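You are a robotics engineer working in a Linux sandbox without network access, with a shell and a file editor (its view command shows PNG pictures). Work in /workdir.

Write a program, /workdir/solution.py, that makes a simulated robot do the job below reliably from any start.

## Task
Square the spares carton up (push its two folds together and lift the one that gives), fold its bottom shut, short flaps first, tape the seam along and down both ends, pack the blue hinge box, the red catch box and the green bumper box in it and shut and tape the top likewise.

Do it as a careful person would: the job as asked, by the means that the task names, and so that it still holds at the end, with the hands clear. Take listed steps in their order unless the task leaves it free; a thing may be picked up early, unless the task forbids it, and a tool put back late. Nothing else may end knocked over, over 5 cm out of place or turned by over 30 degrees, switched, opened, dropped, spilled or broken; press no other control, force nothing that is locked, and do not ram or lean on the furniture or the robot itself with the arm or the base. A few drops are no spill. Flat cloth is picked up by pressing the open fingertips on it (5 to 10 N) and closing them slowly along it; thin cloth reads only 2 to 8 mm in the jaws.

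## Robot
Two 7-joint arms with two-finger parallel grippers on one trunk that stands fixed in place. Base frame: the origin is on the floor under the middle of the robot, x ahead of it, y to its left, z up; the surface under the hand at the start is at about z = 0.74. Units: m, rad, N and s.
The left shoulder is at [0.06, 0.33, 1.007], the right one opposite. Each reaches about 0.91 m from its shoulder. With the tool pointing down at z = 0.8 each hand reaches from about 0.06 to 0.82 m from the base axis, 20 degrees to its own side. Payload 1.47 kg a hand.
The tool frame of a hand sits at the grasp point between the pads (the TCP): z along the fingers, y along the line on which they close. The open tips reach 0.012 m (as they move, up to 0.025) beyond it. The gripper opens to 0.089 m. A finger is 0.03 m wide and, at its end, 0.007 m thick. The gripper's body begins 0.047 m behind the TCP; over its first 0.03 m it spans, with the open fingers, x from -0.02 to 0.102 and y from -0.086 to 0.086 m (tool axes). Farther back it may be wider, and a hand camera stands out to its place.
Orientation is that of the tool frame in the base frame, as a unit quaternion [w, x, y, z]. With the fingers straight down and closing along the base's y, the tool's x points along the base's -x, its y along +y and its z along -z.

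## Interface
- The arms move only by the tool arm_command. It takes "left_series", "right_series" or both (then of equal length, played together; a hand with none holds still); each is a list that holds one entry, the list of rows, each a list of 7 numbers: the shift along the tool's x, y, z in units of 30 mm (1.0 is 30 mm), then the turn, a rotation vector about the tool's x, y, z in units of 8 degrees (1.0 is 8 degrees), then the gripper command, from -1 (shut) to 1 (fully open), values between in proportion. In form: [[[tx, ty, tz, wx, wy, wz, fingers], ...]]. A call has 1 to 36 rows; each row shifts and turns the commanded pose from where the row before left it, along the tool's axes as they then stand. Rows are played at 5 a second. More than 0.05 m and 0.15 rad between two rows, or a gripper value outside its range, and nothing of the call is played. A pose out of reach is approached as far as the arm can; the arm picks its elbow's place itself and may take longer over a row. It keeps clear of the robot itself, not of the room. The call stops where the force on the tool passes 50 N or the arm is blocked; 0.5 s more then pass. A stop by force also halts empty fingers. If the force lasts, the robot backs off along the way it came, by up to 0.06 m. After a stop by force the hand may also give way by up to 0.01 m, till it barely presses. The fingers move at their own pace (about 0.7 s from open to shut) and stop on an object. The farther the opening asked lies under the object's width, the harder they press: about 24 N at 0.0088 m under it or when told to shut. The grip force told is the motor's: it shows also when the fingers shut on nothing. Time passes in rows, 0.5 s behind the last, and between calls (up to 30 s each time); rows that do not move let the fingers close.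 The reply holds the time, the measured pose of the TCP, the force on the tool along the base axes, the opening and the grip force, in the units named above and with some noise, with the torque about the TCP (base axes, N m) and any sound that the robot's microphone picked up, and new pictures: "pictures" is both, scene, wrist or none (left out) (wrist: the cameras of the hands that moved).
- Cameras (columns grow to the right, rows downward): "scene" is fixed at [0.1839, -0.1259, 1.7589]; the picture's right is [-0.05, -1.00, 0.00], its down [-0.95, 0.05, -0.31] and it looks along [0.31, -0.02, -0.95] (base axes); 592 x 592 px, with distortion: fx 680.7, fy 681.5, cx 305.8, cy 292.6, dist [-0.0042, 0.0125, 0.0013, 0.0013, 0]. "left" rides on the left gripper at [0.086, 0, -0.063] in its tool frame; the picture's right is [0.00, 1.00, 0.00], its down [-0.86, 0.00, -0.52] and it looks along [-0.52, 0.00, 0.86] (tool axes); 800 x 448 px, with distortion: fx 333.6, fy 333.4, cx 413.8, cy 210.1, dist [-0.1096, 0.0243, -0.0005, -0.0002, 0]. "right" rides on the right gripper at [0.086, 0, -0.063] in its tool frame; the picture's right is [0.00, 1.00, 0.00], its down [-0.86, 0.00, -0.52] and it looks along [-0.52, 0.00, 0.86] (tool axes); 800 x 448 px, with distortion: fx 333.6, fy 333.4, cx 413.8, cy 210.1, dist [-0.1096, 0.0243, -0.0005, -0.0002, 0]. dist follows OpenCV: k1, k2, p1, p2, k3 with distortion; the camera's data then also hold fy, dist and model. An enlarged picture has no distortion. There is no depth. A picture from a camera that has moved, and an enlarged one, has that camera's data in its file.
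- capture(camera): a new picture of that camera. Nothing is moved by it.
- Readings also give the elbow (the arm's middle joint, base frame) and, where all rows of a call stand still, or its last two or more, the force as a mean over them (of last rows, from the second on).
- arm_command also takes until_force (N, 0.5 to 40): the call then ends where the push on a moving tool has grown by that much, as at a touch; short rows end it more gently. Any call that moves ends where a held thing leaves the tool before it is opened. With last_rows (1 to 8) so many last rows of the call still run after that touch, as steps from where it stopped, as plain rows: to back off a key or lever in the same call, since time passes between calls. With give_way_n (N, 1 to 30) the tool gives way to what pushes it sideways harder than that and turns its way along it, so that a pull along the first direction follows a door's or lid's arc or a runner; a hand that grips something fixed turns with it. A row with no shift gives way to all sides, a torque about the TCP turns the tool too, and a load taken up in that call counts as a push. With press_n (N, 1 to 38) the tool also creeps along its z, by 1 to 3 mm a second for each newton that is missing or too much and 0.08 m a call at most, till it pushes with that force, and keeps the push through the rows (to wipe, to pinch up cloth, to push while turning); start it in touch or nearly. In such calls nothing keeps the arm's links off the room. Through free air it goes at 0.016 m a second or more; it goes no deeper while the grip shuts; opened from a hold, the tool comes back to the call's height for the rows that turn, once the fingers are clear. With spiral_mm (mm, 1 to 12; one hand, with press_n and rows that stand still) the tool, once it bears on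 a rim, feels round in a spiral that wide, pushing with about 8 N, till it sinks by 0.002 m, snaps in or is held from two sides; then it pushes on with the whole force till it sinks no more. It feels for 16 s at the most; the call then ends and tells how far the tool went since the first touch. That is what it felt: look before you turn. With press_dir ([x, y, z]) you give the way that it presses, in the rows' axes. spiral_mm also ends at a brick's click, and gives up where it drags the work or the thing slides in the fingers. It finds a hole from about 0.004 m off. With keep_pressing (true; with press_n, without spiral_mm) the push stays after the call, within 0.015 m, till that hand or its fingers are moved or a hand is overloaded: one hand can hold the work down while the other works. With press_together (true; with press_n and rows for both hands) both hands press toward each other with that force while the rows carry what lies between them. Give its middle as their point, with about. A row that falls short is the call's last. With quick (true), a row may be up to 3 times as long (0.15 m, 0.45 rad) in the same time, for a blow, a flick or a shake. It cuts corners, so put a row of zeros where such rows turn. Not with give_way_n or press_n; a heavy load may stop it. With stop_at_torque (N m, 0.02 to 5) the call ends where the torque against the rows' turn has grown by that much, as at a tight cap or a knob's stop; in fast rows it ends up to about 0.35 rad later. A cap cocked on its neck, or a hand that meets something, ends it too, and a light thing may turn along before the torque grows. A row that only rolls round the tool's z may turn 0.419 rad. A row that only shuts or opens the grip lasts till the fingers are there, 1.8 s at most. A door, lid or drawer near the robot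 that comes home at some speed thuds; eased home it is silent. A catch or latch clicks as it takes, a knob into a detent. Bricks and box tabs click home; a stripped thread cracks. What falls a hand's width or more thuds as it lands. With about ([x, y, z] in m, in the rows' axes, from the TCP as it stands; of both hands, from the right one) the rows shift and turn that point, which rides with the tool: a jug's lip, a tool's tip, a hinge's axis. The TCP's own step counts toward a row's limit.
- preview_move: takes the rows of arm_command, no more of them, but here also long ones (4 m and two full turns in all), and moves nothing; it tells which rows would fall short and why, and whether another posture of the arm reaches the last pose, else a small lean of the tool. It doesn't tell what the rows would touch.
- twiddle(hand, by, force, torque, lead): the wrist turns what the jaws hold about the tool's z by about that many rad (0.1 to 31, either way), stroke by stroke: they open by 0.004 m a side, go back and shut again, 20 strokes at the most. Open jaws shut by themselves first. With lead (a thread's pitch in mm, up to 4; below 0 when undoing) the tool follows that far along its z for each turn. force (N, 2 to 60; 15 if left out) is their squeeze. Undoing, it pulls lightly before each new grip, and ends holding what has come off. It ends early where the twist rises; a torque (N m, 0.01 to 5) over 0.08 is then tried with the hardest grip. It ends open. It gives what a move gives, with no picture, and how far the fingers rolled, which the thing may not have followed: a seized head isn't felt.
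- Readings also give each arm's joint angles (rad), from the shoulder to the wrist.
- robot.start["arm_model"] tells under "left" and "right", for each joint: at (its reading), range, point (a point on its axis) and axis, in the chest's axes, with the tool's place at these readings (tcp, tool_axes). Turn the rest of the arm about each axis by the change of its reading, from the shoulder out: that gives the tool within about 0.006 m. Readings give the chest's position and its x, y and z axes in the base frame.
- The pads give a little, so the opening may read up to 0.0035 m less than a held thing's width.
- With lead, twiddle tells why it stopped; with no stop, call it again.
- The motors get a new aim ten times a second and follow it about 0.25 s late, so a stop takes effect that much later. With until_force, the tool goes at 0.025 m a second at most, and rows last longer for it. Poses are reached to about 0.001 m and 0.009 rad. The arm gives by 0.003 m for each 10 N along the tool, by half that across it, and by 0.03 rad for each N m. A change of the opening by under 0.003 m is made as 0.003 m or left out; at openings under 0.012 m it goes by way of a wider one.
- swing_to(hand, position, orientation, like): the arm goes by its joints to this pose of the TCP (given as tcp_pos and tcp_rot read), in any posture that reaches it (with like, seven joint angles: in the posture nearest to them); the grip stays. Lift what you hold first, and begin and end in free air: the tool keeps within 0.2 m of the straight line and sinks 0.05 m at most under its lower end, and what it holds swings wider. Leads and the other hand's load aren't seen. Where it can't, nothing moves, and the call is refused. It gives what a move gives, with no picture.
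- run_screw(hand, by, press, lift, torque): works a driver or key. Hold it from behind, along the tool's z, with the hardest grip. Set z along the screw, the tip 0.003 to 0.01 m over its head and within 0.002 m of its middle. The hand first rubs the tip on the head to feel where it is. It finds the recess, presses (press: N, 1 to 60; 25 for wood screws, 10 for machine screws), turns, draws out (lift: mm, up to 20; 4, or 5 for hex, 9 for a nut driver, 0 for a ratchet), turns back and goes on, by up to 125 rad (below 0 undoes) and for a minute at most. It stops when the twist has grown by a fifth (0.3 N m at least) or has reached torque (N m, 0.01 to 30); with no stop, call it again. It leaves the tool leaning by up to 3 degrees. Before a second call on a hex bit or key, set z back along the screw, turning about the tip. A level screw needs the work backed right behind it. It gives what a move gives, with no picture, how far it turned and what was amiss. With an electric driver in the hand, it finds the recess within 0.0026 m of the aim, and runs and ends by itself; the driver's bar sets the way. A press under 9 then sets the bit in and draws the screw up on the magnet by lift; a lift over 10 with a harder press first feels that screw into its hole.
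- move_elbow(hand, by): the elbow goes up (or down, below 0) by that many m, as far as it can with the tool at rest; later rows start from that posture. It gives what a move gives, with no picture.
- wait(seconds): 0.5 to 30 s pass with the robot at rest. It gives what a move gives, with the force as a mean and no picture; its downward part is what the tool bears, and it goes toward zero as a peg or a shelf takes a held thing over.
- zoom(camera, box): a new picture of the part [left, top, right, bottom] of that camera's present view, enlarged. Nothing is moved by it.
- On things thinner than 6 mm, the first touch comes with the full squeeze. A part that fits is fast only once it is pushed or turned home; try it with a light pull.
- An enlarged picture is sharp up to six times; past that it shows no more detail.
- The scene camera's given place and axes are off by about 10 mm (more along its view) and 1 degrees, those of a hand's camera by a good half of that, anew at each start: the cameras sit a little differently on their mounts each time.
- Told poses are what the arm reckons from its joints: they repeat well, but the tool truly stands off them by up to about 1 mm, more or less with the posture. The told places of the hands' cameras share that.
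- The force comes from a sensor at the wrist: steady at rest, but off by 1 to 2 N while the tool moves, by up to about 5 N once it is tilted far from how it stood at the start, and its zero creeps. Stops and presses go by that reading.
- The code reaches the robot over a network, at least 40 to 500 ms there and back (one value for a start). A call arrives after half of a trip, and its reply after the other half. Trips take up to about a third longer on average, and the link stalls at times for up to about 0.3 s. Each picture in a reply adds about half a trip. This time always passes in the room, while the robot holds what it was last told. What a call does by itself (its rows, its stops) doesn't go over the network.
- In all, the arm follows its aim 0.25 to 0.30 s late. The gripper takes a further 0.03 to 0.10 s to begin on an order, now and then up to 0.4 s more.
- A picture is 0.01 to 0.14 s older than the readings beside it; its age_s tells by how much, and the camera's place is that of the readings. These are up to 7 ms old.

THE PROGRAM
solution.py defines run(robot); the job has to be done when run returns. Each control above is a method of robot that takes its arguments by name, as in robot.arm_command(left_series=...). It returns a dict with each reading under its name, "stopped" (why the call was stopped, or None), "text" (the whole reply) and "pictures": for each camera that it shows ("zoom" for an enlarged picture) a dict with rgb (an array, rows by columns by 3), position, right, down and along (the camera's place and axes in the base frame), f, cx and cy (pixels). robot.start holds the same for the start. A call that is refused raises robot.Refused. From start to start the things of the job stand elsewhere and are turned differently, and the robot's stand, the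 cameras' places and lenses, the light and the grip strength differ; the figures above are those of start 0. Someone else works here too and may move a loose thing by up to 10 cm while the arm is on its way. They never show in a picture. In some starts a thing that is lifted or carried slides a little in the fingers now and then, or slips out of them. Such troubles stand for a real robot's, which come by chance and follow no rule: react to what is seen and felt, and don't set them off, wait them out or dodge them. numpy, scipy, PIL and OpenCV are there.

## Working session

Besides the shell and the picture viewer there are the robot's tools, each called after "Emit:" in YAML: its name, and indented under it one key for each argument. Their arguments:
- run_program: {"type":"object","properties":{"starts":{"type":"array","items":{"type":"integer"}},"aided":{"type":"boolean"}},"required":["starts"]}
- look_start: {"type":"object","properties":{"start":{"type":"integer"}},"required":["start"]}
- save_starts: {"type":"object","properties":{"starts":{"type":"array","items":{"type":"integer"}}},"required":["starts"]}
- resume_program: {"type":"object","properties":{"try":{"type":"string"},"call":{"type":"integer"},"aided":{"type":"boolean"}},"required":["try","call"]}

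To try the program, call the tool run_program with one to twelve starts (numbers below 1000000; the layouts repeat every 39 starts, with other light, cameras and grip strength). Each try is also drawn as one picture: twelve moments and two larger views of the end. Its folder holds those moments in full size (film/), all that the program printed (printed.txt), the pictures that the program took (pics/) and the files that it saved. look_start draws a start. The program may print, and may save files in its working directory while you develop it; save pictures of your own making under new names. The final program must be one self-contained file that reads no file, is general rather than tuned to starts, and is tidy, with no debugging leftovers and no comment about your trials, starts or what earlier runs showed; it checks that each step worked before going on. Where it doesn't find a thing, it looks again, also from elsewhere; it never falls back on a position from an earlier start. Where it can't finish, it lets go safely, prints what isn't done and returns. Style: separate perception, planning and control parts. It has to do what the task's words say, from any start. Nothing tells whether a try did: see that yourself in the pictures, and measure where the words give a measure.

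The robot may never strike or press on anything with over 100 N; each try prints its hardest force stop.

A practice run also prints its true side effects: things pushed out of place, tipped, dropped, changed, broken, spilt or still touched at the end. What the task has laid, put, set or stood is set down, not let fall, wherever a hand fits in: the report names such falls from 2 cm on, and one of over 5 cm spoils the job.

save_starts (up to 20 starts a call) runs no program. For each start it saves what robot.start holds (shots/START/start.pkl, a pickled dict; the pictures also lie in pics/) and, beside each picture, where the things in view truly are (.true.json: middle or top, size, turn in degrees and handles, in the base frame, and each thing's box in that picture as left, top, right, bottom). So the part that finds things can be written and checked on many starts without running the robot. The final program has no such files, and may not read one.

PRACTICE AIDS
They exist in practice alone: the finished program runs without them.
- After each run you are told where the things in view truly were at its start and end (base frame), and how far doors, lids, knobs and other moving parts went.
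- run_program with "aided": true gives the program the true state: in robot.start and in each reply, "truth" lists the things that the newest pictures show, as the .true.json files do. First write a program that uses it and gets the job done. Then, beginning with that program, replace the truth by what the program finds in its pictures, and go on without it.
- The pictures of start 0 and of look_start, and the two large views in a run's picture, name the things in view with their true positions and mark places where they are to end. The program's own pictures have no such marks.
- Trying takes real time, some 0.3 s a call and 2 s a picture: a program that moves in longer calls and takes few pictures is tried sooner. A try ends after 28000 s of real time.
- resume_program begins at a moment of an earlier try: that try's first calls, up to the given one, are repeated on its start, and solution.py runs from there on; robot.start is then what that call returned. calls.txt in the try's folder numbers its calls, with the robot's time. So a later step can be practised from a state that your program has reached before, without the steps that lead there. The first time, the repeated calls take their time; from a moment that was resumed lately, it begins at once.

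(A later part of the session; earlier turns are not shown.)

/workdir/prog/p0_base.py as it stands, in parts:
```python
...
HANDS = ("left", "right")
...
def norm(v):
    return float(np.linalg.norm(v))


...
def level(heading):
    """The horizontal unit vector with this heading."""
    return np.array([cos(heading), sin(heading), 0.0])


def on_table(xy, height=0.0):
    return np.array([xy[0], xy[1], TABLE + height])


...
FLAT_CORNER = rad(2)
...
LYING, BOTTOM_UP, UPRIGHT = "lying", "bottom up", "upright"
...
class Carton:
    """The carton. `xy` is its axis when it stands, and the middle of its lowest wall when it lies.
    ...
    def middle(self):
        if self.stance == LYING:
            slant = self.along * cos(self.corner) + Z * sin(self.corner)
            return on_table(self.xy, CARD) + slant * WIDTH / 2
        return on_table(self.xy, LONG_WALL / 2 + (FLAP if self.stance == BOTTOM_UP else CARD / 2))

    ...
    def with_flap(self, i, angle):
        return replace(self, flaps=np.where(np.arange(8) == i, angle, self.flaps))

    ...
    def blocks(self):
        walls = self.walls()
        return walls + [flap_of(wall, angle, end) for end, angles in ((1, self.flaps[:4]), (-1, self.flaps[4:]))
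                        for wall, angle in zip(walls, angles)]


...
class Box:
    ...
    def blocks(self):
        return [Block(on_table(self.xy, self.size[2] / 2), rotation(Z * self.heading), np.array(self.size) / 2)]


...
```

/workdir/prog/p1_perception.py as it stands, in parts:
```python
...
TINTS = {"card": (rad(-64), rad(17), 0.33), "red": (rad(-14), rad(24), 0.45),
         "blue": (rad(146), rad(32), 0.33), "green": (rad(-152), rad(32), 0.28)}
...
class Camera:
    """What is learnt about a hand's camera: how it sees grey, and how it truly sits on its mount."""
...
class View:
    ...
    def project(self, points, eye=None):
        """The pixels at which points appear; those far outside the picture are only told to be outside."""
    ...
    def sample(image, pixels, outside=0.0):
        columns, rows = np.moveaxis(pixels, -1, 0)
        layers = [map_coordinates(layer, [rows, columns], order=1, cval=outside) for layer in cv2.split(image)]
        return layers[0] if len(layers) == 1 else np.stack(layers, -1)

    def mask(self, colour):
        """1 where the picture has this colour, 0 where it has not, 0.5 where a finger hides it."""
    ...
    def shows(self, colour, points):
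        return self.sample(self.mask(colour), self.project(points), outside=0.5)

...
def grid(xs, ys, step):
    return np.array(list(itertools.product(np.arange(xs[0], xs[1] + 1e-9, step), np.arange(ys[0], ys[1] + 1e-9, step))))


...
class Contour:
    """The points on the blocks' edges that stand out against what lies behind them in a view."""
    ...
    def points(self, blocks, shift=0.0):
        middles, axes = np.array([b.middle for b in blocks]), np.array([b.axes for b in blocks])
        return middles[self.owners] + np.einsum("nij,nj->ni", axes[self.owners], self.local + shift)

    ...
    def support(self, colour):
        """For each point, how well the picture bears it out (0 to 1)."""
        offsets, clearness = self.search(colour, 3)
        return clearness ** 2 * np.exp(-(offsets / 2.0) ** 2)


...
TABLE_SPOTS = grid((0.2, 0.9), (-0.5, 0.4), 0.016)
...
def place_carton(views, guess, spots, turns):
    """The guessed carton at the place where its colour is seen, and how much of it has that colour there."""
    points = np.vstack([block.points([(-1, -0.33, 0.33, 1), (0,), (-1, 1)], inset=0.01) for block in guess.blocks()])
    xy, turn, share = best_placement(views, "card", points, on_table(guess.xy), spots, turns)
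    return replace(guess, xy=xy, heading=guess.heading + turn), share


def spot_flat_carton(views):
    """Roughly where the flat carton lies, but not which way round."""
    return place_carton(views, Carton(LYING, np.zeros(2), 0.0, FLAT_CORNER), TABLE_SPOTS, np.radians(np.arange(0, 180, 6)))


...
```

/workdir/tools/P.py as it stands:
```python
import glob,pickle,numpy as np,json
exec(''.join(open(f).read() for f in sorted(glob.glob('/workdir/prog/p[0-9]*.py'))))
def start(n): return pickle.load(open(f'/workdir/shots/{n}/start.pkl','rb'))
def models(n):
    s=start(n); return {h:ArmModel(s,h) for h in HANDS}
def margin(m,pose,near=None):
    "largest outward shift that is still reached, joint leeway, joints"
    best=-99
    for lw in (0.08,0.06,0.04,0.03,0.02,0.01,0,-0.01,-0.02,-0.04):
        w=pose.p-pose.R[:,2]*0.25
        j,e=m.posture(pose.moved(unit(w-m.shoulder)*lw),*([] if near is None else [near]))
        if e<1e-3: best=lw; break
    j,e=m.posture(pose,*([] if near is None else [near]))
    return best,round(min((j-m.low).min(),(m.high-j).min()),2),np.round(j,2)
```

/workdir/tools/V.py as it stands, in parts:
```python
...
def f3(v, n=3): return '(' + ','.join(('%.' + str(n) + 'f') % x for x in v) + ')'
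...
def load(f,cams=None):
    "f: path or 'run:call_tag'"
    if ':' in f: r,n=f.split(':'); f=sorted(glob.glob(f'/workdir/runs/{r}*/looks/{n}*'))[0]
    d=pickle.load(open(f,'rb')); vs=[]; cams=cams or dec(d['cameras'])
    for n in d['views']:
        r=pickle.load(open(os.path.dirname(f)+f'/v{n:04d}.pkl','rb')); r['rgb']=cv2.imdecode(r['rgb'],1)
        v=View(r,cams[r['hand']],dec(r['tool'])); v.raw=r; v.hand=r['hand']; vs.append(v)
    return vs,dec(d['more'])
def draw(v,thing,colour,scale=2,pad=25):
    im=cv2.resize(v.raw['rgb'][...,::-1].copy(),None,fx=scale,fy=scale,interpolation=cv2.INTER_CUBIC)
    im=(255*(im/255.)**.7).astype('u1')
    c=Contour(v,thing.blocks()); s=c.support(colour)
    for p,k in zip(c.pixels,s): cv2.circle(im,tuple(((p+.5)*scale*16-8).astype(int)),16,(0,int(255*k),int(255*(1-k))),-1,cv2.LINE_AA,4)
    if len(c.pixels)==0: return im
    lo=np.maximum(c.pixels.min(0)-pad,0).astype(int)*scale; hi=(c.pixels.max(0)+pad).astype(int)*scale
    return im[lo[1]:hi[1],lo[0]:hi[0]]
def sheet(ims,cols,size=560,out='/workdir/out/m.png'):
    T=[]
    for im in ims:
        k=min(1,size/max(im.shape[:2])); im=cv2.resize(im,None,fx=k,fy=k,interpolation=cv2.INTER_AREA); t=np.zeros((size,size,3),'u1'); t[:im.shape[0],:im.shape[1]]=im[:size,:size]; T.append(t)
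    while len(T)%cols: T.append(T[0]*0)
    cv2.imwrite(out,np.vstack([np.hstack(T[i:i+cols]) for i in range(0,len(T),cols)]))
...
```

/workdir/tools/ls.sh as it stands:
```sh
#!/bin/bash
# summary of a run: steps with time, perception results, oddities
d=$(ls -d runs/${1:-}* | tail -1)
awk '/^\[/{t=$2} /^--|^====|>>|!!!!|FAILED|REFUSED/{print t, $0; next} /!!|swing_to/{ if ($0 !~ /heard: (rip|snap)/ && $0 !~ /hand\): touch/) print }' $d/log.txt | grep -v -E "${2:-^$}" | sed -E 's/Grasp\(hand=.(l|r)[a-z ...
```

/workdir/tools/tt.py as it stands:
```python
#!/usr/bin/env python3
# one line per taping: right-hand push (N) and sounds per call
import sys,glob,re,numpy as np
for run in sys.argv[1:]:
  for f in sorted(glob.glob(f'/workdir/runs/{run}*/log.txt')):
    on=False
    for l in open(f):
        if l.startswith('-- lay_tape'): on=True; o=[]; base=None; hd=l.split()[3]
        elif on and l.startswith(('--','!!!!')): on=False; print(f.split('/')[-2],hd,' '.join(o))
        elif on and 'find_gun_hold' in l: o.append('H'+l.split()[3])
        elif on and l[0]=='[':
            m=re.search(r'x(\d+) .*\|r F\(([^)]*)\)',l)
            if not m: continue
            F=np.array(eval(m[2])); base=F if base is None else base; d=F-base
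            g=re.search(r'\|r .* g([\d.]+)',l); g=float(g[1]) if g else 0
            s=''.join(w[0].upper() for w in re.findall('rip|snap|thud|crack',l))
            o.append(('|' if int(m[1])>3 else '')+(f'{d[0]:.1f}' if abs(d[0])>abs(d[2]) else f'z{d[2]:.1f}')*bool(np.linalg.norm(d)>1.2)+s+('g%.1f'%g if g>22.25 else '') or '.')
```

```bash
cd /workdir; python3 tools/tt.py 071; python3 tools/tp.py 071; grep -h find_gun_hold runs/071*/log.txt | awk '{print $5,$7,$8}' | tr '\n' ' ' | cut -c1-3000; grep -h -o 'g22\.[0-9]/[0-9]*' runs/071*/log.txt | sort | uniq -c; tools/ls.sh 071_start122 | sed -n '/step 4/,$p' | head -40; cat tools/V.py
```

```text
071_start117 (-0.0596,-0.0170,0.0028) |
071_start117 (-0.0598,-0.0170,0.0021) |
071_start118 (-0.0589,-0.0170,0.0038) |
071_start118 (-0.0595,-0.0170,0.0057) |
071_start119 (-0.0596,-0.0170,0.0033) |
071_start119 (-0.0610,-0.0170,0.0030) |
071_start122 (-0.0561,-0.0170,0.0017) |
071_start123 (-0.0575,-0.0170,0.0038) |
071_start123 (-0.0579,-0.0170,0.0043) |
071_start125 (-0.0573,-0.0170,0.0023) |
071_start125 (-0.0599,-0.0170,0.0031) |
071 bottom up ################################................ ###############################.................
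071 upright ################################################ ################################################
071 bottom up ################################................ ##############################..................
071 upright ################################################ ################################################
071 bottom up ###############################................. ###############################.................
071 upright ################################################ ################################################
071 bottom up ################################................ ###############################.................
071 bottom up ################################................ ##############################..................
071 upright ################################################ ################################################
071 bottom up ################################................ ##############################..................
071 upright ################################################ ################################################
z(0.738,0.000,-0.675) ERR (-1.4,-0.9,-0.1) z(0.740,-0.000,-0.672) ERR (0.0,0.4,-0.5) z(0.740,-0.000,-0.673) ERR (-0.7,1.3,-0.9) z(0.740,-0.000,-0.672) ERR (-0.3,1.2,-0.0) z(0.740,-0.000,-0.672) ERR (-0.4,0.9,-0.5) z(0.748,0.000,-0.664) ERR (-0.3,-0.1,-0.6) z(0.738,0.000,-0.675) ERR (-1.1,-1.0,-0.0) z(0.743,-0.000,-0.669) ERR (-0.7,0.4,-0.6) z(0.743,-0.000,-0.669) ERR (-0.6,1.2,-0.1) z(0.745,-0.000,-0.667) ERR (-0.3,1.6,-0.8) z(0.746,-0.000,-0.666) ERR (-0.3,0.6,-0.2) z(0.755,-0.000,-0.656) ERR (0.4,0.1,-0.7) z(0.731,0.000,-0.682) ERR (1.2,0.2,1.9) z(0.770,0.000,-0.638) ERR (1.3,0.5,2.1) z(0.769,0.000,-0.639) ERR (1.0,-0.3,1.7) z(0.773,0.000,-0.634) ERR (0.6,0.5,1.7) z(0.777,0.000,-0.629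) ERR (1.0,0.8,2.4) z(0.778,0.000,-0.628) ERR (1.0,-0.1,1.8) z(0.731,-0.000,-0.683) ERR (1.2,-0.2,1.9) z(0.784,0.000,-0.621) ERR (0.8,0.5,2.1) z(0.785,0.000,-0.620) ERR (0.5,0.1,2.2) z(0.787,0.000,-0.617) ERR (0.6,1.1,2.0) z(0.792,0.000,-0.611) ERR (1.4,0.4,1.9) z(0.842,-0.000,-0.539) ERR (18.7,-0.1,-20.4) z(0.736,0.000,-0.677) ERR (-0.4,0.6,0.5) z(0.768,0.000,-0.640) ERR (-0.7,0.1,1.0) z(0.767,-0.000,-0.641) ERR (-0.5,-0.1,1.5) z(0.770,0.000,-0.638) ERR (-0.2,0.4,1.2) z(0.772,-0.000,-0.636) ERR (-1.0,0.2,1.2) z(0.772,-0.000,-0.636) ERR (-0.5,-0.3,1.3) z(0.735,0.000,-0.678) ERR (-0.2,0.0,0.6) z(0.780,0.000,-0.625) ERR (-0.2,-0.4,1.3) z(0.780,0.000,-0.626) ERR (-0.6,-0.3,1.5) z(0.783,0.000,-0.621) ERR (-0.8,0.1,1.0) z(0.787,0.000,-0.617) ERR (-0.4,-0.0,1.4) z(0.787,0.000,-0.616) ERR (-0.5,-0.3,1.3) z(0.742,0.000,-0.670) ERR (-1.6,-0.1,-0.2) z(0.748,-0.000,-0.663) ERR (-1.4,0.1,-1.1) z(0.747,0.000,-0.665) ERR (-1.7,0.2,-1.4) z(0.750,0.000,-0.662) ERR (-0.4,0.8,-0.7) z(0.749,0.000,-0.663) ERR (-1.6,0.8,-0.5) z(0.751,0.000,-0.661) ERR (-0.9,-0.5,-1.7) z(0.736,-0.000,-0.677) ERR (1.5,0.7,1.1) z(0.747,-0.000,-0.665) ERR (1.2,0.5,1.5) z(0.748,-0.000,-0.664) ERR (0.7,0.8,0.9) z(0.749,-0.000,-0.663) ERR (0.5,0.2,0.9) z(0.753,-0.000,-0.658) ERR (1.6,-0.0,0.9) z(0.757,-0.000,-0.654) ERR (1.0,-0.6,1.3) z(0.733,0.000,-0.681) ERR (1.1,1.1,1.1) z(0.742,0.000,-0.670) ERR (0.5,0.2,1.1) z(0.742,0.000,-0.670) ERR (0.6,0.5,0.8) z(0.745,0.000,-0.667) ERR (0.9,1.0,1.1) z(0.748,0.000,-0.664) ERR (1.3,0.7,0.9) z(0.752,-0.000,-0.659) ERR (0.5,0.2,1.2) z(0.736,0.000,-0.677) ERR (-2.0,0.4,0.1) z(0.740,-0.000,-0.673) ERR (-0.8,0.1,-0.4) z(0.741,0.000,-0.672) ERR (-1.2,0.2,-0.1) z(0.742,0.000,-0.670) ERR (-0.8,-0.3,-0.4) z(0.747,-0.000,-0.665) ERR (-1.2,0.6,-0.2) z(0.751,0.000,-0.660) ERR (-1.4,-0.4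,0.0) z(0.742,0.000,-0.670) ERR (-1.7,-0.1,-0.3) z(0.743,-0.000,-0.669) ERR (-0.5,-0.6,-0.1) z(0.744,-0.000,-0.668) ERR (-0.6,-0.1,-0.5) z(0.746,-0.000,-0.666) ERR (-0.2,0.5,-0.6) z(0.757,-0.000,-0.654) ERR (-0.9,0.2,-0.2) z(0.761,0.000,-0.648) ERR (-0.5,-0.2,0.0) 
     11 g22.0/20
     54 g22.0/21
      5 g22.0/22
      7 g22.0/27
    104 g22.0/28
      3 g22.0/29
      6 g22.1/19
     66 g22.1/20
     10 g22.1/26
     70 g22.1/27
     65 g22.1/28
      2 g22.1/29
      2 g22.4/19
      7 g22.4/20
      4 g22.4/21
      1 g22.4/27
544s ==== step 4 packing the boxes @254
544s -- pack @254
544s -- bring_carton upright @254
544s -- splay_long_flaps @254
573s   >> find_carton[2] upright (0.4551,-0.1880) h-128.4 a92.4 (-51,1,-52,109,88,90,93,93) s=0.80 ERR (-0.0,1.2) h0.0 a0.2 true(-51,-0,-51,0) 4.7s
573s -- bring_carton upright @263
573s -- park_boxes @263
581s -- pack_box blue @264
581s -- pick_box blue l t3.14 l0.15 @264
586s   >> find_box_again[1] blue (0.5194,0.3082) h-123.5 s=0.69 ERR (0.4,-0.8) h1.5 0.0s
590s   >> find_box_again[1] blue (0.5192,0.3099) h-124.7 s=0.66 ERR (0.2,0.9) h0.3 0.0s
616s   >> find_carton[1] upright (0.4547,-0.1896) h-128.3 a92.7 (-51,3,-52,46,88,90,93,93) s=0.75 ERR (0.5,1.6) h0.1 a0.4 true(-51,-0,-51,0) 1.3s
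616s   >> shows_inside[1] False 0.0s
616s !!!! RETRY Failure('the blue box is not seen in the carton') pack>pack_box
616s -- let_go @282
624s   >> find_carton[2] upright (0.4544,-0.1889) h-128.4 a92.4 (-51,1,-51,100,88,90,94,93) s=0.78 ERR (0.1,0.9) h0.0 a0.1 true(-51,-0,-51,0) 2.1s
630s   >> find_box[4] blue (0.4638,-0.1070) h141.7 s=0.38 ERR (-24.2,36.0) h-1.3 0.5s
630s   >> shows_inside[4] False 0.0s
630s   >> find_box[4] blue (0.4638,-0.1070) h141.7 s=0.38 ERR (-24.2,36.0) h-1.3 0.4s
632s   >> find_box[2] None s=0.00 0.0s
635s   >> find_box[2] None s=0.00 0.0s
638s   >> find_box[2] None s=0.00 0.0s
638s !!!! RETRY Failure('the blue box was nowhere to be seen') see_boxes>search
638s -- let_go @299
642s   >> find_carton[2] upright (0.4542,-0.1889) h-128.4 a92.6 (-51,1,-51,100,88,90,94,94) s=0.78 ERR (0.2,0.8) h0.0 a0.3 true(-51,-0,-51,0) 2.1s
[304] 652s swing_to |l F(-0.5,-0.4,-0.4) lq(0.07,-0.18,0.25,1.99,-0.16,0.82,0.40) el(0.06,0.32,1.30)
653s   >> find_box[4] blue (0.4637,-0.1069) h141.8 s=0.37 ERR (-24.3,36.1) h-1.2 0.5s
653s   >> shows_inside[4] False 0.0s
653s   >> find_box[4] blue (0.4637,-0.1069) h141.8 s=0.37 ERR (-24.3,36.1) h-1.2 0.4s
656s   >> find_box[2] None s=0.00 0.0s
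658s   >> find_box[2] None s=0.00 0.0s
661s   >> find_box[2] None s=0.00 0.0s
661s !!!! RETRY Failure('the blue box was nowhere to be seen') see_boxes>search
661s -- let_go @317
665s   >> find_carton[2] upright (0.4541,-0.1887) h-128.5 a92.6 (-51,1,-51,100,88,90,95,94) s=0.79 ERR (0.1,0.6) h0.0 a0.3 true(-51,-0,-51,0) 2.0s
672s   >> find_box[4] blue (0.4637,-0.1071) h141.5 s=0.37 ERR (-24.3,35.9) h-1.5 0.5s
672s   >> shows_inside[4] False 0.0s
672s   >> find_box[4] blue (0.4637,-0.1071) h141.5 s=0.37 ERR (-24.3,35.9) h-1.5 0.4s
674s   >> find_box[2] None s=0.00 0.0s
677s   >> find_box[2] None s=0.00 0.0s
# offline perception test helpers
exec(open('/workdir/tools/P.py').read())
import time,sys,os
def f3(v, n=3): return '(' + ','.join(('%.' + str(n) + 'f') % x for x in v) + ')'
_d=open('/workdir/prog/dev.py').read()
exec(_d[_d.index('def show('):_d.index('class Spy')]+_d[_d.index('def things('):_d.index('SPY = None')]+_d[_d.index('def enc('):_d.index('def keep(')]+_d[_d.index('def diff('):_d.index('def watched(')])
from scipy.optimize import least_squares
log=print
def load(f,cams=None):
    "f: path or 'run:call_tag'"
    if ':' in f: r,n=f.split(':'); f=sorted(glob.glob(f'/workdir/runs/{r}*/looks/{n}*'))[0]
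    d=pickle.load(open(f,'rb')); vs=[]; cams=cams or dec(d['cameras'])
    for n in d['views']:
        r=pickle.load(open(os.path.dirname(f)+f'/v{n:04d}.pkl','rb')); r['rgb']=cv2.imdecode(r['rgb'],1)
        v=View(r,cams[r['hand']],dec(r['tool'])); v.raw=r; v.hand=r['hand']; vs.append(v)
    return vs,dec(d['more'])
def draw(v,thing,colour,scale=2,pad=25):
    im=cv2.resize(v.raw['rgb'][...,::-1].copy(),None,fx=scale,fy=scale,interpolation=cv2.INTER_CUBIC)
    im=(255*(im/255.)**.7).astype('u1')
    c=Contour(v,thing.blocks()); s=c.support(colour)
    for p,k in zip(c.pixels,s): cv2.circle(im,tuple(((p+.5)*scale*16-8).astype(int)),16,(0,int(255*k),int(255*(1-k))),-1,cv2.LINE_AA,4)
    if len(c.pixels)==0: return im
    lo=np.maximum(c.pixels.min(0)-pad,0).astype(int)*scale; hi=(c.pixels.max(0)+pad).astype(int)*scale
    return im[lo[1]:hi[1],lo[0]:hi[0]]
def sheet(ims,cols,size=560,out='/workdir/out/m.png'):
    T=[]
    for im in ims:
        k=min(1,size/max(im.shape[:2])); im=cv2.resize(im,None,fx=k,fy=k,interpolation=cv2.INTER_AREA); t=np.zeros((size,size,3),'u1'); t[:im.shape[0],:im.shape[1]]=im[:size,:size]; T.append(t)
    while len(T)%cols: T.append(T[0]*0)
    cv2.imwrite(out,np.vstack([np.hstack(T[i:i+cols]) for i in range(0,len(T),cols)]))
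def err(c,t): 
    d=np.c_[t.along,t.across][:2].T@(c.xy-t.xy)*1000
    return f"d{f3(d,1)} h{math.degrees(wrap(c.heading-t.heading)):.1f} a{math.degrees(c.corner-t.corner):.1f}/{math.degrees(t.corner):.0f} fl{f3(np.degrees(c.flaps-t.flaps)[:4],0)}"
```

```bash
cd /workdir; ls runs/071_start122/looks | grep -E 'inside' ; grep -n find_gun_hold runs/071_start118/log.txt | tail -3; cat > /tmp/t.py <<'EOF'
exec(open('/workdir/tools/V.py').read())
fs=sorted(glob.glob('/workdir/runs/071_start122/looks/*shows_inside*'))
ims=[]
for f in fs[:2]:
    vs,m=load(f)
    for v in vs[:2] if len(vs)>1 else vs:
        im=v.raw['rgb'][...,::-1].copy(); ims.append(im)
        mk=(v.mask('blue')*255).astype('u1'); ims.append(cv2.merge([mk]*3))
cv2.imwrite('/workdir/out/m.png',np.vstack([np.hstack(ims[i:i+2]) for i in range(0,len(ims),2)]))
EOF
python3 /tmp/t.py
```

```text
0281_shows_inside_88.pkl
0289_shows_inside_95.pkl
0307_shows_inside_112.pkl
0323_shows_inside_129.pkl
403:  >> find_gun_hold[1] pose (-0.0602,-0.0170,0.0050) z(0.787,0.000,-0.617) s=0.92 ERR (0.6,1.1,2.0) r(-0.0,-0.4,0.0) 0.1s
417:  >> find_gun_hold[1] pose (-0.0600,-0.0170,0.0047) z(0.792,0.000,-0.611) s=0.92 ERR (1.4,0.4,1.9) r(-0.0,-0.7,-0.0) 0.1s
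436:  >> find_gun_hold[1] pose (-0.0422,-0.0170,-0.0174) z(0.842,-0.000,-0.539) s=0.46 ERR (18.7,-0.1,-20.4) r(-0.0,-5.6,0.0) 0.1s
```

View /workdir/out/m.png

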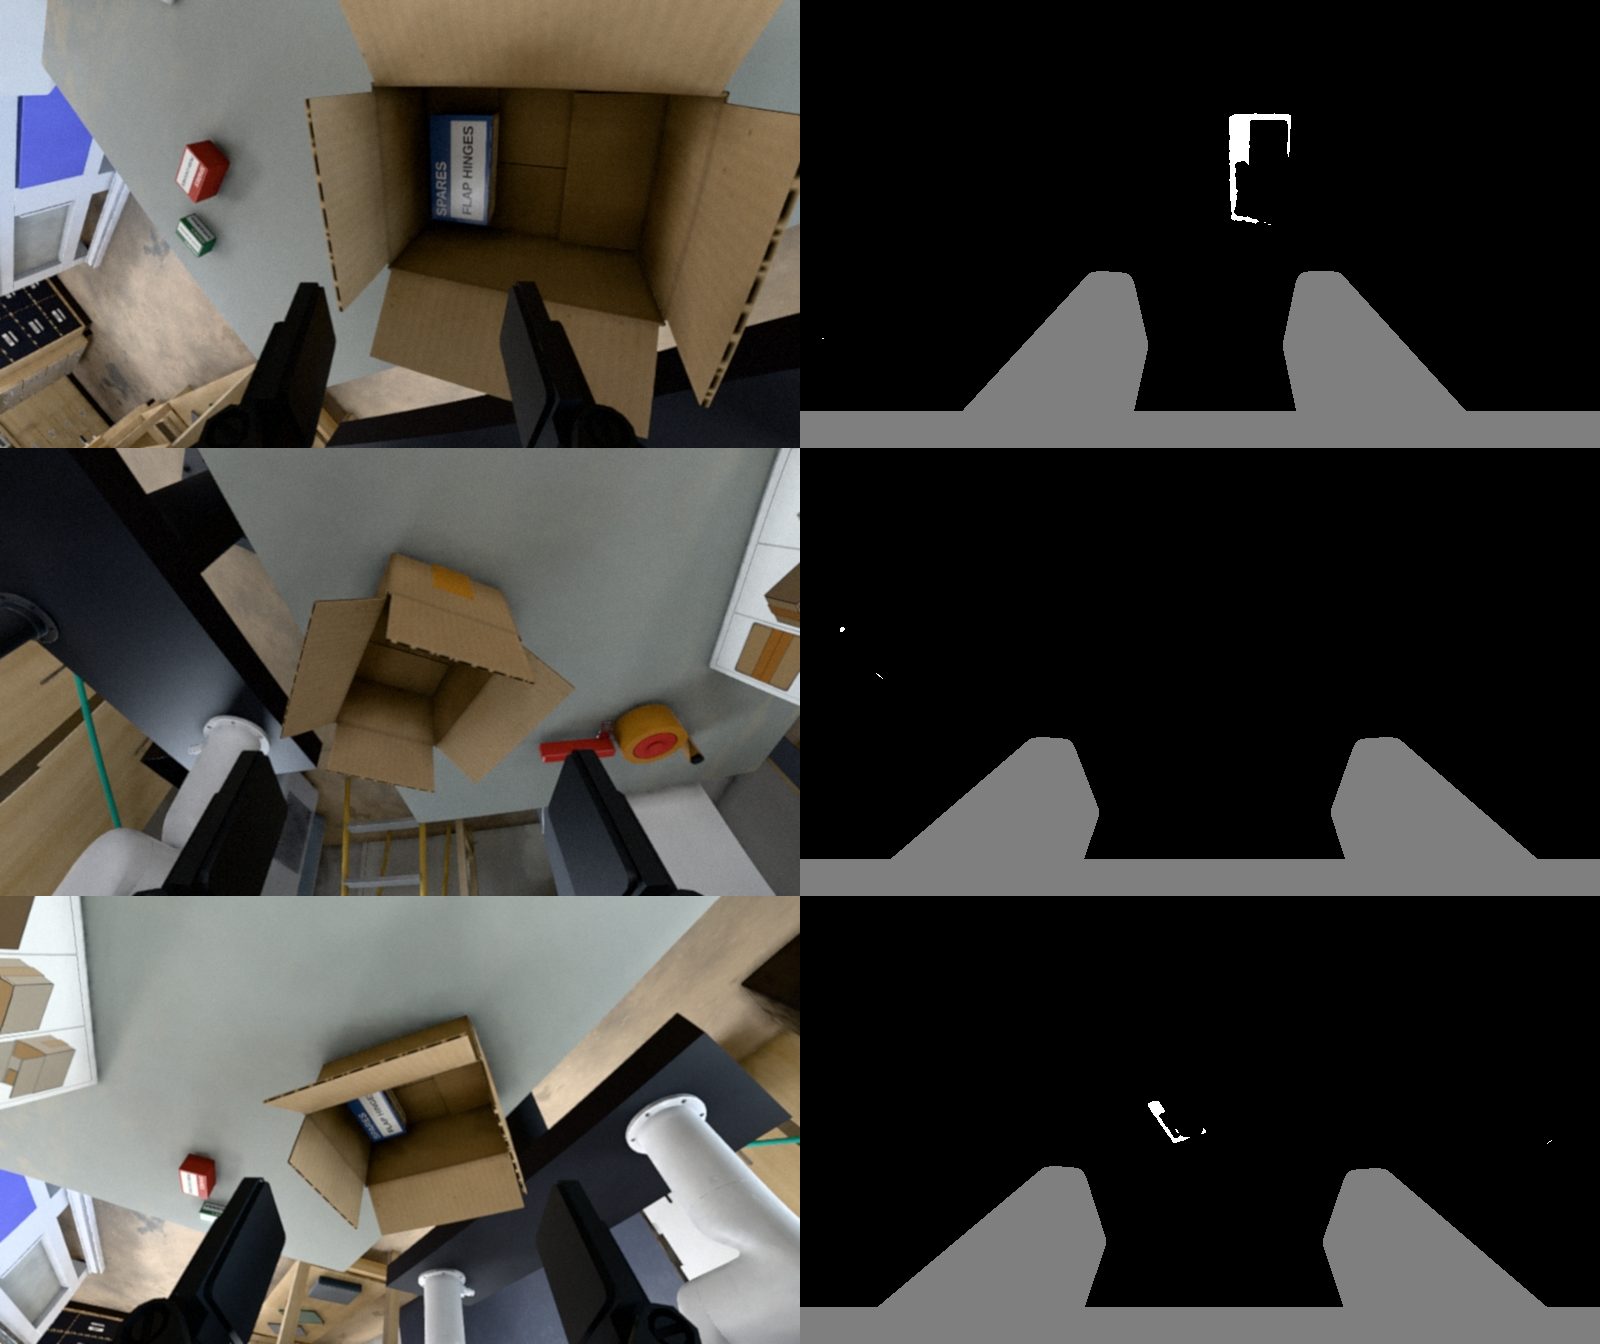

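```bash
cd /workdir; ls runs/071_start122/looks | grep find_carton | tail -6; cat > /tmp/t.py <<'EOF'
exec(open('/workdir/tools/V.py').read())
f=sorted(glob.glob('/workdir/runs/071_start122/looks/026*find_carton*'))[0]
vs,m=load(f); c=m['result']; ims=[]
for a in (-15,-9,-3,0,3,9,15,30,60,90,100,106):
    t=c.with_flap(3,rad(a)); b=t.blocks(); face=b[7].points([np.linspace(-1, 1, 7), (0,), (0, 1)], inset=0.004)
    print(a,[(len(s:=Contour(v,b,[7]).support('card')),round(float((s-.4).sum()),1),int((v.shows('card',face)==0).sum())) for v in vs])
t=c.with_flap(3,0)
for v in vs:
    ims.append(draw(v,t,'card',2))
    mk=cv2.resize((v.mask('card')*255).astype('u1'),None,fx=2,fy=2); cc=Contour(v,t.blocks()); lo=np.maximum(cc.pixels.min(0)-25,0).astype(int)*2; hi=(cc.pixels.max(0)+25).astype(int)*2
    ims.append(cv2.merge([mk[lo[1]:hi[1],lo[0]:hi[0]]]*3))
    face=t.blocks()[7].points([np.linspace(-1, 1, 3), (0,), (0, 1)], inset=0.008); s=v.sample(v.image,v.project(face)); print(np.round(np.degrees(np.arctan2(s[:,1],s[:,0]))),np.round(np.hypot(s[:,0],s[:,1]),2))
sheet(ims,4,400)
EOF
python3 /tmp/t.py
```

```text
0254_find_carton_78.pkl
0263_find_carton_81.pkl
0281_find_carton_87.pkl
0286_find_carton_91.pkl
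0302_find_carton_108.pkl
0320_find_carton_125.pkl
-15 [(60, -8.6, 2), (84, -17.6, 14)]
-9 [(60, -6.3, 1), (60, -14.3, 14)]
-3 [(60, 16.5, 0), (60, 11.4, 14)]
0 [(60, 13.2, 0), (60, 32.4, 14)]
3 [(60, 1.5, 0), (60, 11.3, 14)]
9 [(60, -11.8, 0), (60, -16.0, 14)]
15 [(88, -20.1, 0), (60, -18.2, 13)]
30 [(88, -24.9, 0), (60, -11.6, 5)]
60 [(88, -22.7, 0), (88, -0.1, 0)]
90 [(59, -13.4, 0), (72, 9.4, 0)]
100 [(59, 3.2, 0), (70, 14.2, 0)]
106 [(58, 4.1, 0), (69, 15.7, 0)]
[-56. -55. -53. -55. -55. -56.] [0.41 0.41 0.41 0.4  0.41 0.41]
[-55. -54. -55. -53. -55. -52.] [0.28 0.27 0.29 0.26 0.3  0.24]
```

View /workdir/out/m.png

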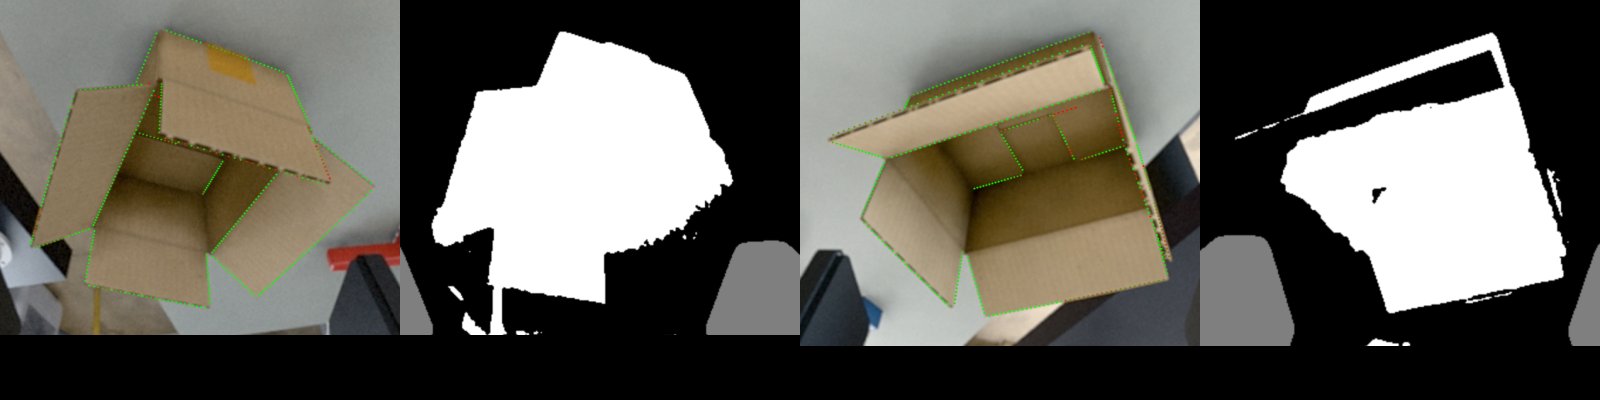

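```bash
cd /workdir; cat > /tmp/t.py <<'EOF'
exec(open('/workdir/tools/V.py').read())
for d in sorted(glob.glob('/workdir/runs/0[67]*')):
    fs=sorted(glob.glob(d+'/looks/*find_flat_carton*'))
    if not fs: continue
    vs,m=load(fs[0]); c=m['result']; o=''
    pts=np.vstack([b.points([np.linspace(-1,1,5),(0,),np.linspace(-1,1,3)],inset=.012) for b in c.blocks()]); pts[:,2]=.748
    g=np.array([on_table(xy) for xy in grid((0.36, 0.74), (-0.34, 0.34), 0.01) if norm(xy-c.middle[:2])>.23])
    for h in HANDS:
        S=[];T=[]
        for v in vs:
            if v.hand!=h: continue
            im=cv2.GaussianBlur(v.image,(0,0),.8)
            px=v.project(pts); S.append(v.sample(im,px[v.sample(v.clear,px)==1]))
            px=v.project(g); T.append(v.sample(im,px[v.sample(v.clear,px)==1]))
        S=np.vstack(S);T=np.vstack(T); st=np.hypot(S[:,0],S[:,1]); hu=np.degrees(np.arctan2(S[:,1],S[:,0])); tt=T[:,:2]@level(rad(-60))[:2]
        o+=f" |{h[0]} grey{f3(v.camera.grey,2)} st{f3(np.percentile(st,[3,50]),2)} hue{f3(np.percentile(hu,[3,50,97]),0)} tab{np.percentile(tt,90):.2f}"
    print(d.split('/')[-1][:12].ljust(12),o)
EOF
python3 /tmp/t.py
```

```text
061_start66   |l grey(-0.03,-0.01) st(0.39,0.42) hue(-60,-55,-53) tab0.01 |r grey(-0.03,-0.01) st(0.36,0.40) hue(-56,-54,-52) tab0.00
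065_start78   |l grey(-0.03,-0.08) st(0.46,0.54) hue(-65,-60,-58) tab0.03 |r grey(-0.03,-0.08) st(0.46,0.55) hue(-65,-61,-58) tab0.03
065_start87   |l grey(-0.04,-0.03) st(0.35,0.37) hue(-58,-52,-51) tab0.01 |r grey(-0.04,-0.03) st(0.35,0.37) hue(-54,-53,-52) tab0.01
065_start95   |l grey(0.00,-0.05) st(0.45,0.50) hue(-62,-59,-56) tab0.03 |r grey(0.00,-0.05) st(0.42,0.46) hue(-60,-58,-55) tab0.02
065_start97   |l grey(-0.07,0.01) st(0.41,0.44) hue(-60,-55,-53) tab0.01 |r grey(-0.07,0.01) st(0.40,0.43) hue(-56,-55,-53) tab0.01
070_start109  |l grey(-0.00,-0.06) st(0.40,0.44) hue(-62,-56,-54) tab0.02 |r grey(-0.00,-0.06) st(0.41,0.45) hue(-61,-57,-55) tab0.01
070_start82   |l grey(-0.06,0.00) st(0.37,0.40) hue(-58,-54,-53) tab0.02 |r grey(-0.06,0.00) st(0.36,0.38) hue(-56,-53,-52) tab0.02
070_start85   |l grey(-0.03,-0.05) st(0.45,0.49) hue(-60,-57,-55) tab0.01 |r grey(-0.03,-0.05) st(0.42,0.46) hue(-58,-56,-54) tab0.01
070_start98   |l grey(-0.05,0.00) st(0.41,0.46) hue(-60,-55,-54) tab0.01 |r grey(-0.05,0.00) st(0.41,0.46) hue(-58,-55,-54) tab0.01
071_start117  |l grey(-0.02,-0.05) st(0.42,0.47) hue(-62,-57,-55) tab0.02 |r grey(-0.02,-0.05) st(0.40,0.45) hue(-62,-57,-54) tab0.02
071_start118  |l grey(-0.01,-0.07) st(0.42,0.45) hue(-61,-57,-54) tab0.01 |r grey(-0.01,-0.07) st(0.39,0.42) hue(-57,-55,-54) tab0.01
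071_start119  |l grey(0.01,-0.09) st(0.37,0.41) hue(-59,-55,-53) tab0.02 |r grey(0.01,-0.09) st(0.37,0.41) hue(-59,-56,-53) tab0.03
071_start122  |l grey(-0.04,-0.03) st(0.37,0.40) hue(-58,-54,-52) tab0.01 |r grey(-0.04,-0.03) st(0.36,0.38) hue(-55,-54,-52) tab0.01
071_start123  |l grey(-0.03,0.01) st(0.39,0.43) hue(-60,-55,-53) tab0.02 |r grey(-0.03,0.01) st(0.38,0.41) hue(-57,-55,-53) tab0.02
071_start125  |l grey(-0.03,-0.06) st(0.44,0.50) hue(-64,-60,-57) tab0.02 |r grey(-0.03,-0.06) st(0.42,0.47) hue(-62,-59,-56) tab0.01
```

```bash
cd /workdir; cat tools/ev.py | head -40; cat > /tmp/t.py <<'EOF'
exec(open('/workdir/tools/V.py').read())
import json
M=[]
for i in range(39):
    t=[t for t in json.load(open(glob.glob(f'/workdir/shots/{i}/pics/*scene*.true.json')[0] if glob.glob(f'/workdir/shots/{i}/pics/*scene*.true.json') else glob.glob(f'/workdir/shots/{i}/*scene*.true.json')[0]))]
    if isinstance(t[0],str): t=json.load(open(glob.glob(f'/workdir/shots/{i}/**/*scene*.true.json',recursive=True)[0]))['things']
    t=[x for x in t if x['name']=='spares carton'][0]; M.append(np.array(t['centre'][:2])+level(rad(t['yaw']))[:2]*.07)
M=np.array(M); print(M.min(0),M.max(0))
for least in (.33,.18):
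  TINTS['card']=(rad(-60),rad(17),least); o=''
  for d in sorted(glob.glob('/workdir/runs/0[67]*')):
    fs=sorted(glob.glob(d+'/looks/*find_flat_carton*'))
    if not fs: continue
    vs,m=load(fs[0],{h:Camera() for h in HANDS}); c=m['result']
    f,s=spot_flat_carton(vs[:2])
    g=Carton(LYING, np.zeros(2), 0.0, FLAT_CORNER)
    far=np.array([p for p in TABLE_SPOTS if norm(p-c.middle[:2])>.25]); f2,s2=place_carton(vs[:2],g,far,np.radians(np.arange(0,180,12)))
    o+=f"{norm(f.middle-c.middle)*1000:.0f}/{s:.2f}/{s2:.2f} "
  print(least,o)
EOF
python3 /tmp/t.py
```

```text
# ev.py run kinds [calibration run]
exec(open('/workdir/tools/V.py').read())
run=sys.argv[1]; kinds=sys.argv[2].split(','); cams,*_=calibrated(sys.argv[3] if len(sys.argv)>3 else run)
ims=[]
for f in sorted(glob.glob(f'/workdir/runs/{run}/looks/*.pkl'),key=lambda f:int(f.split('_')[-1][:-4])):
    if not any('_'+k+'_' in f for k in kinds): continue
    tag,vs,more=load(f,cams); t0=time.time(); t=more['result']; n=os.path.basename(f)[:4]
    if tag=='carton':
        g=more['guess']; c,q=find_carton(vs,[g]); print(n,c.stance,err(c,t),'true',f3(np.degrees(t.flaps[:4]),0),'q%.2f'%q,'guess',err(g,t).split(' a')[0],'%.1fs'%(time.time()-t0)); ims+=[draw(v,c,'card') for v in vs]
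    if tag=='box':
        b,q=find_box(vs,more['colour'])
        print(n,more['colour'],t and b and (f3((b.xy-t.xy)*1000,1),round(math.degrees(wrap(b.heading-t.heading,pi)),1),b.size),'q%.2f'%q,'%.1fs'%(time.time()-t0)); 
        if b: ims+=[draw(v,b,more['colour']) for v in vs]
    if tag=='gun':
        g,q=find_gun(vs)
        print(n,g and (f3((g.place.p[:2]-t['xy'])*1000,1),round(math.degrees(wrap(math.atan2(g.place.R[1,0],g.place.R[0,0])-t['heading'])),1)),'q%.2f'%q,'%.1fs'%(time.time()-t0))
        if g: ims+=[draw(v,g,'red') for v in vs]
    if tag=='hold':
        h,q=find_gun_hold(vs[0],GUN_HOLD); d=t.inverse().then(h)
        print(n,f3(h.p*1000,1),f3(t.p*1000,1),f3(np.degrees(rotation_vector(d.R)),1),'beta %.1f'%math.degrees(math.atan2(h.R[0,2],-h.R[2,2])),'q%.2f'%q); ims+=[draw(vs[0],Gun(vs[0].tool.then(h.inverse())),'red')]
pickle.dump(ims,open('/workdir/out/ims.pkl','wb'))
if ims: sheet(ims[:24],6 if len(ims)>12 else 4,330 if len(ims)>12 else 450)Traceback (most recent call last):
  File "/tmp/t.py", line 7, in <module>
    t=[x for x in t if x['name']=='spares carton'][0]; M.append(np.array(t['centre'][:2])+level(rad(t['yaw']))[:2]*.07)
      ~~~~~~~~~~~~~~~~~~~~~~~~~~~~~~~~~~~~~~~~~~~~^^^
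IndexError: list index out of range
```

```bash
cd /workdir; sed -i "s/t=\[x for x in t if x\['name'\]=='spares carton'\]\[0\]; M.append(.*)$/t=[x for x in t if x['name']=='spares carton']\n    if t: t=t[0]; M.append(np.array(t['centre'][:2])+level(rad(t['yaw']))[:2]*.07)/" /tmp/t.py; python3 /tmp/t.py
```

```text
[ 0.42737689 -0.28273989] [ 0.64774212 -0.04747823]
0.33 3/0.93/0.60 9/0.64/0.52 8/0.77/0.59 10/0.85/0.57 6/0.89/0.58 10/0.84/0.59 2/0.98/0.67 9/0.96/0.60 2/0.94/0.61 14/0.61/0.52 5/0.88/0.57 7/0.88/0.66 4/0.89/0.58 15/0.83/0.60 8/0.95/0.64 
0.18 3/0.93/0.61 9/0.64/0.52 8/0.77/0.61 10/0.87/0.57 6/0.89/0.58 13/0.86/0.60 2/0.98/0.68 9/0.97/0.61 2/0.97/0.61 14/0.61/0.53 5/0.90/0.57 12/0.89/0.67 4/0.91/0.58 15/0.86/0.62 8/0.97/0.65 
```

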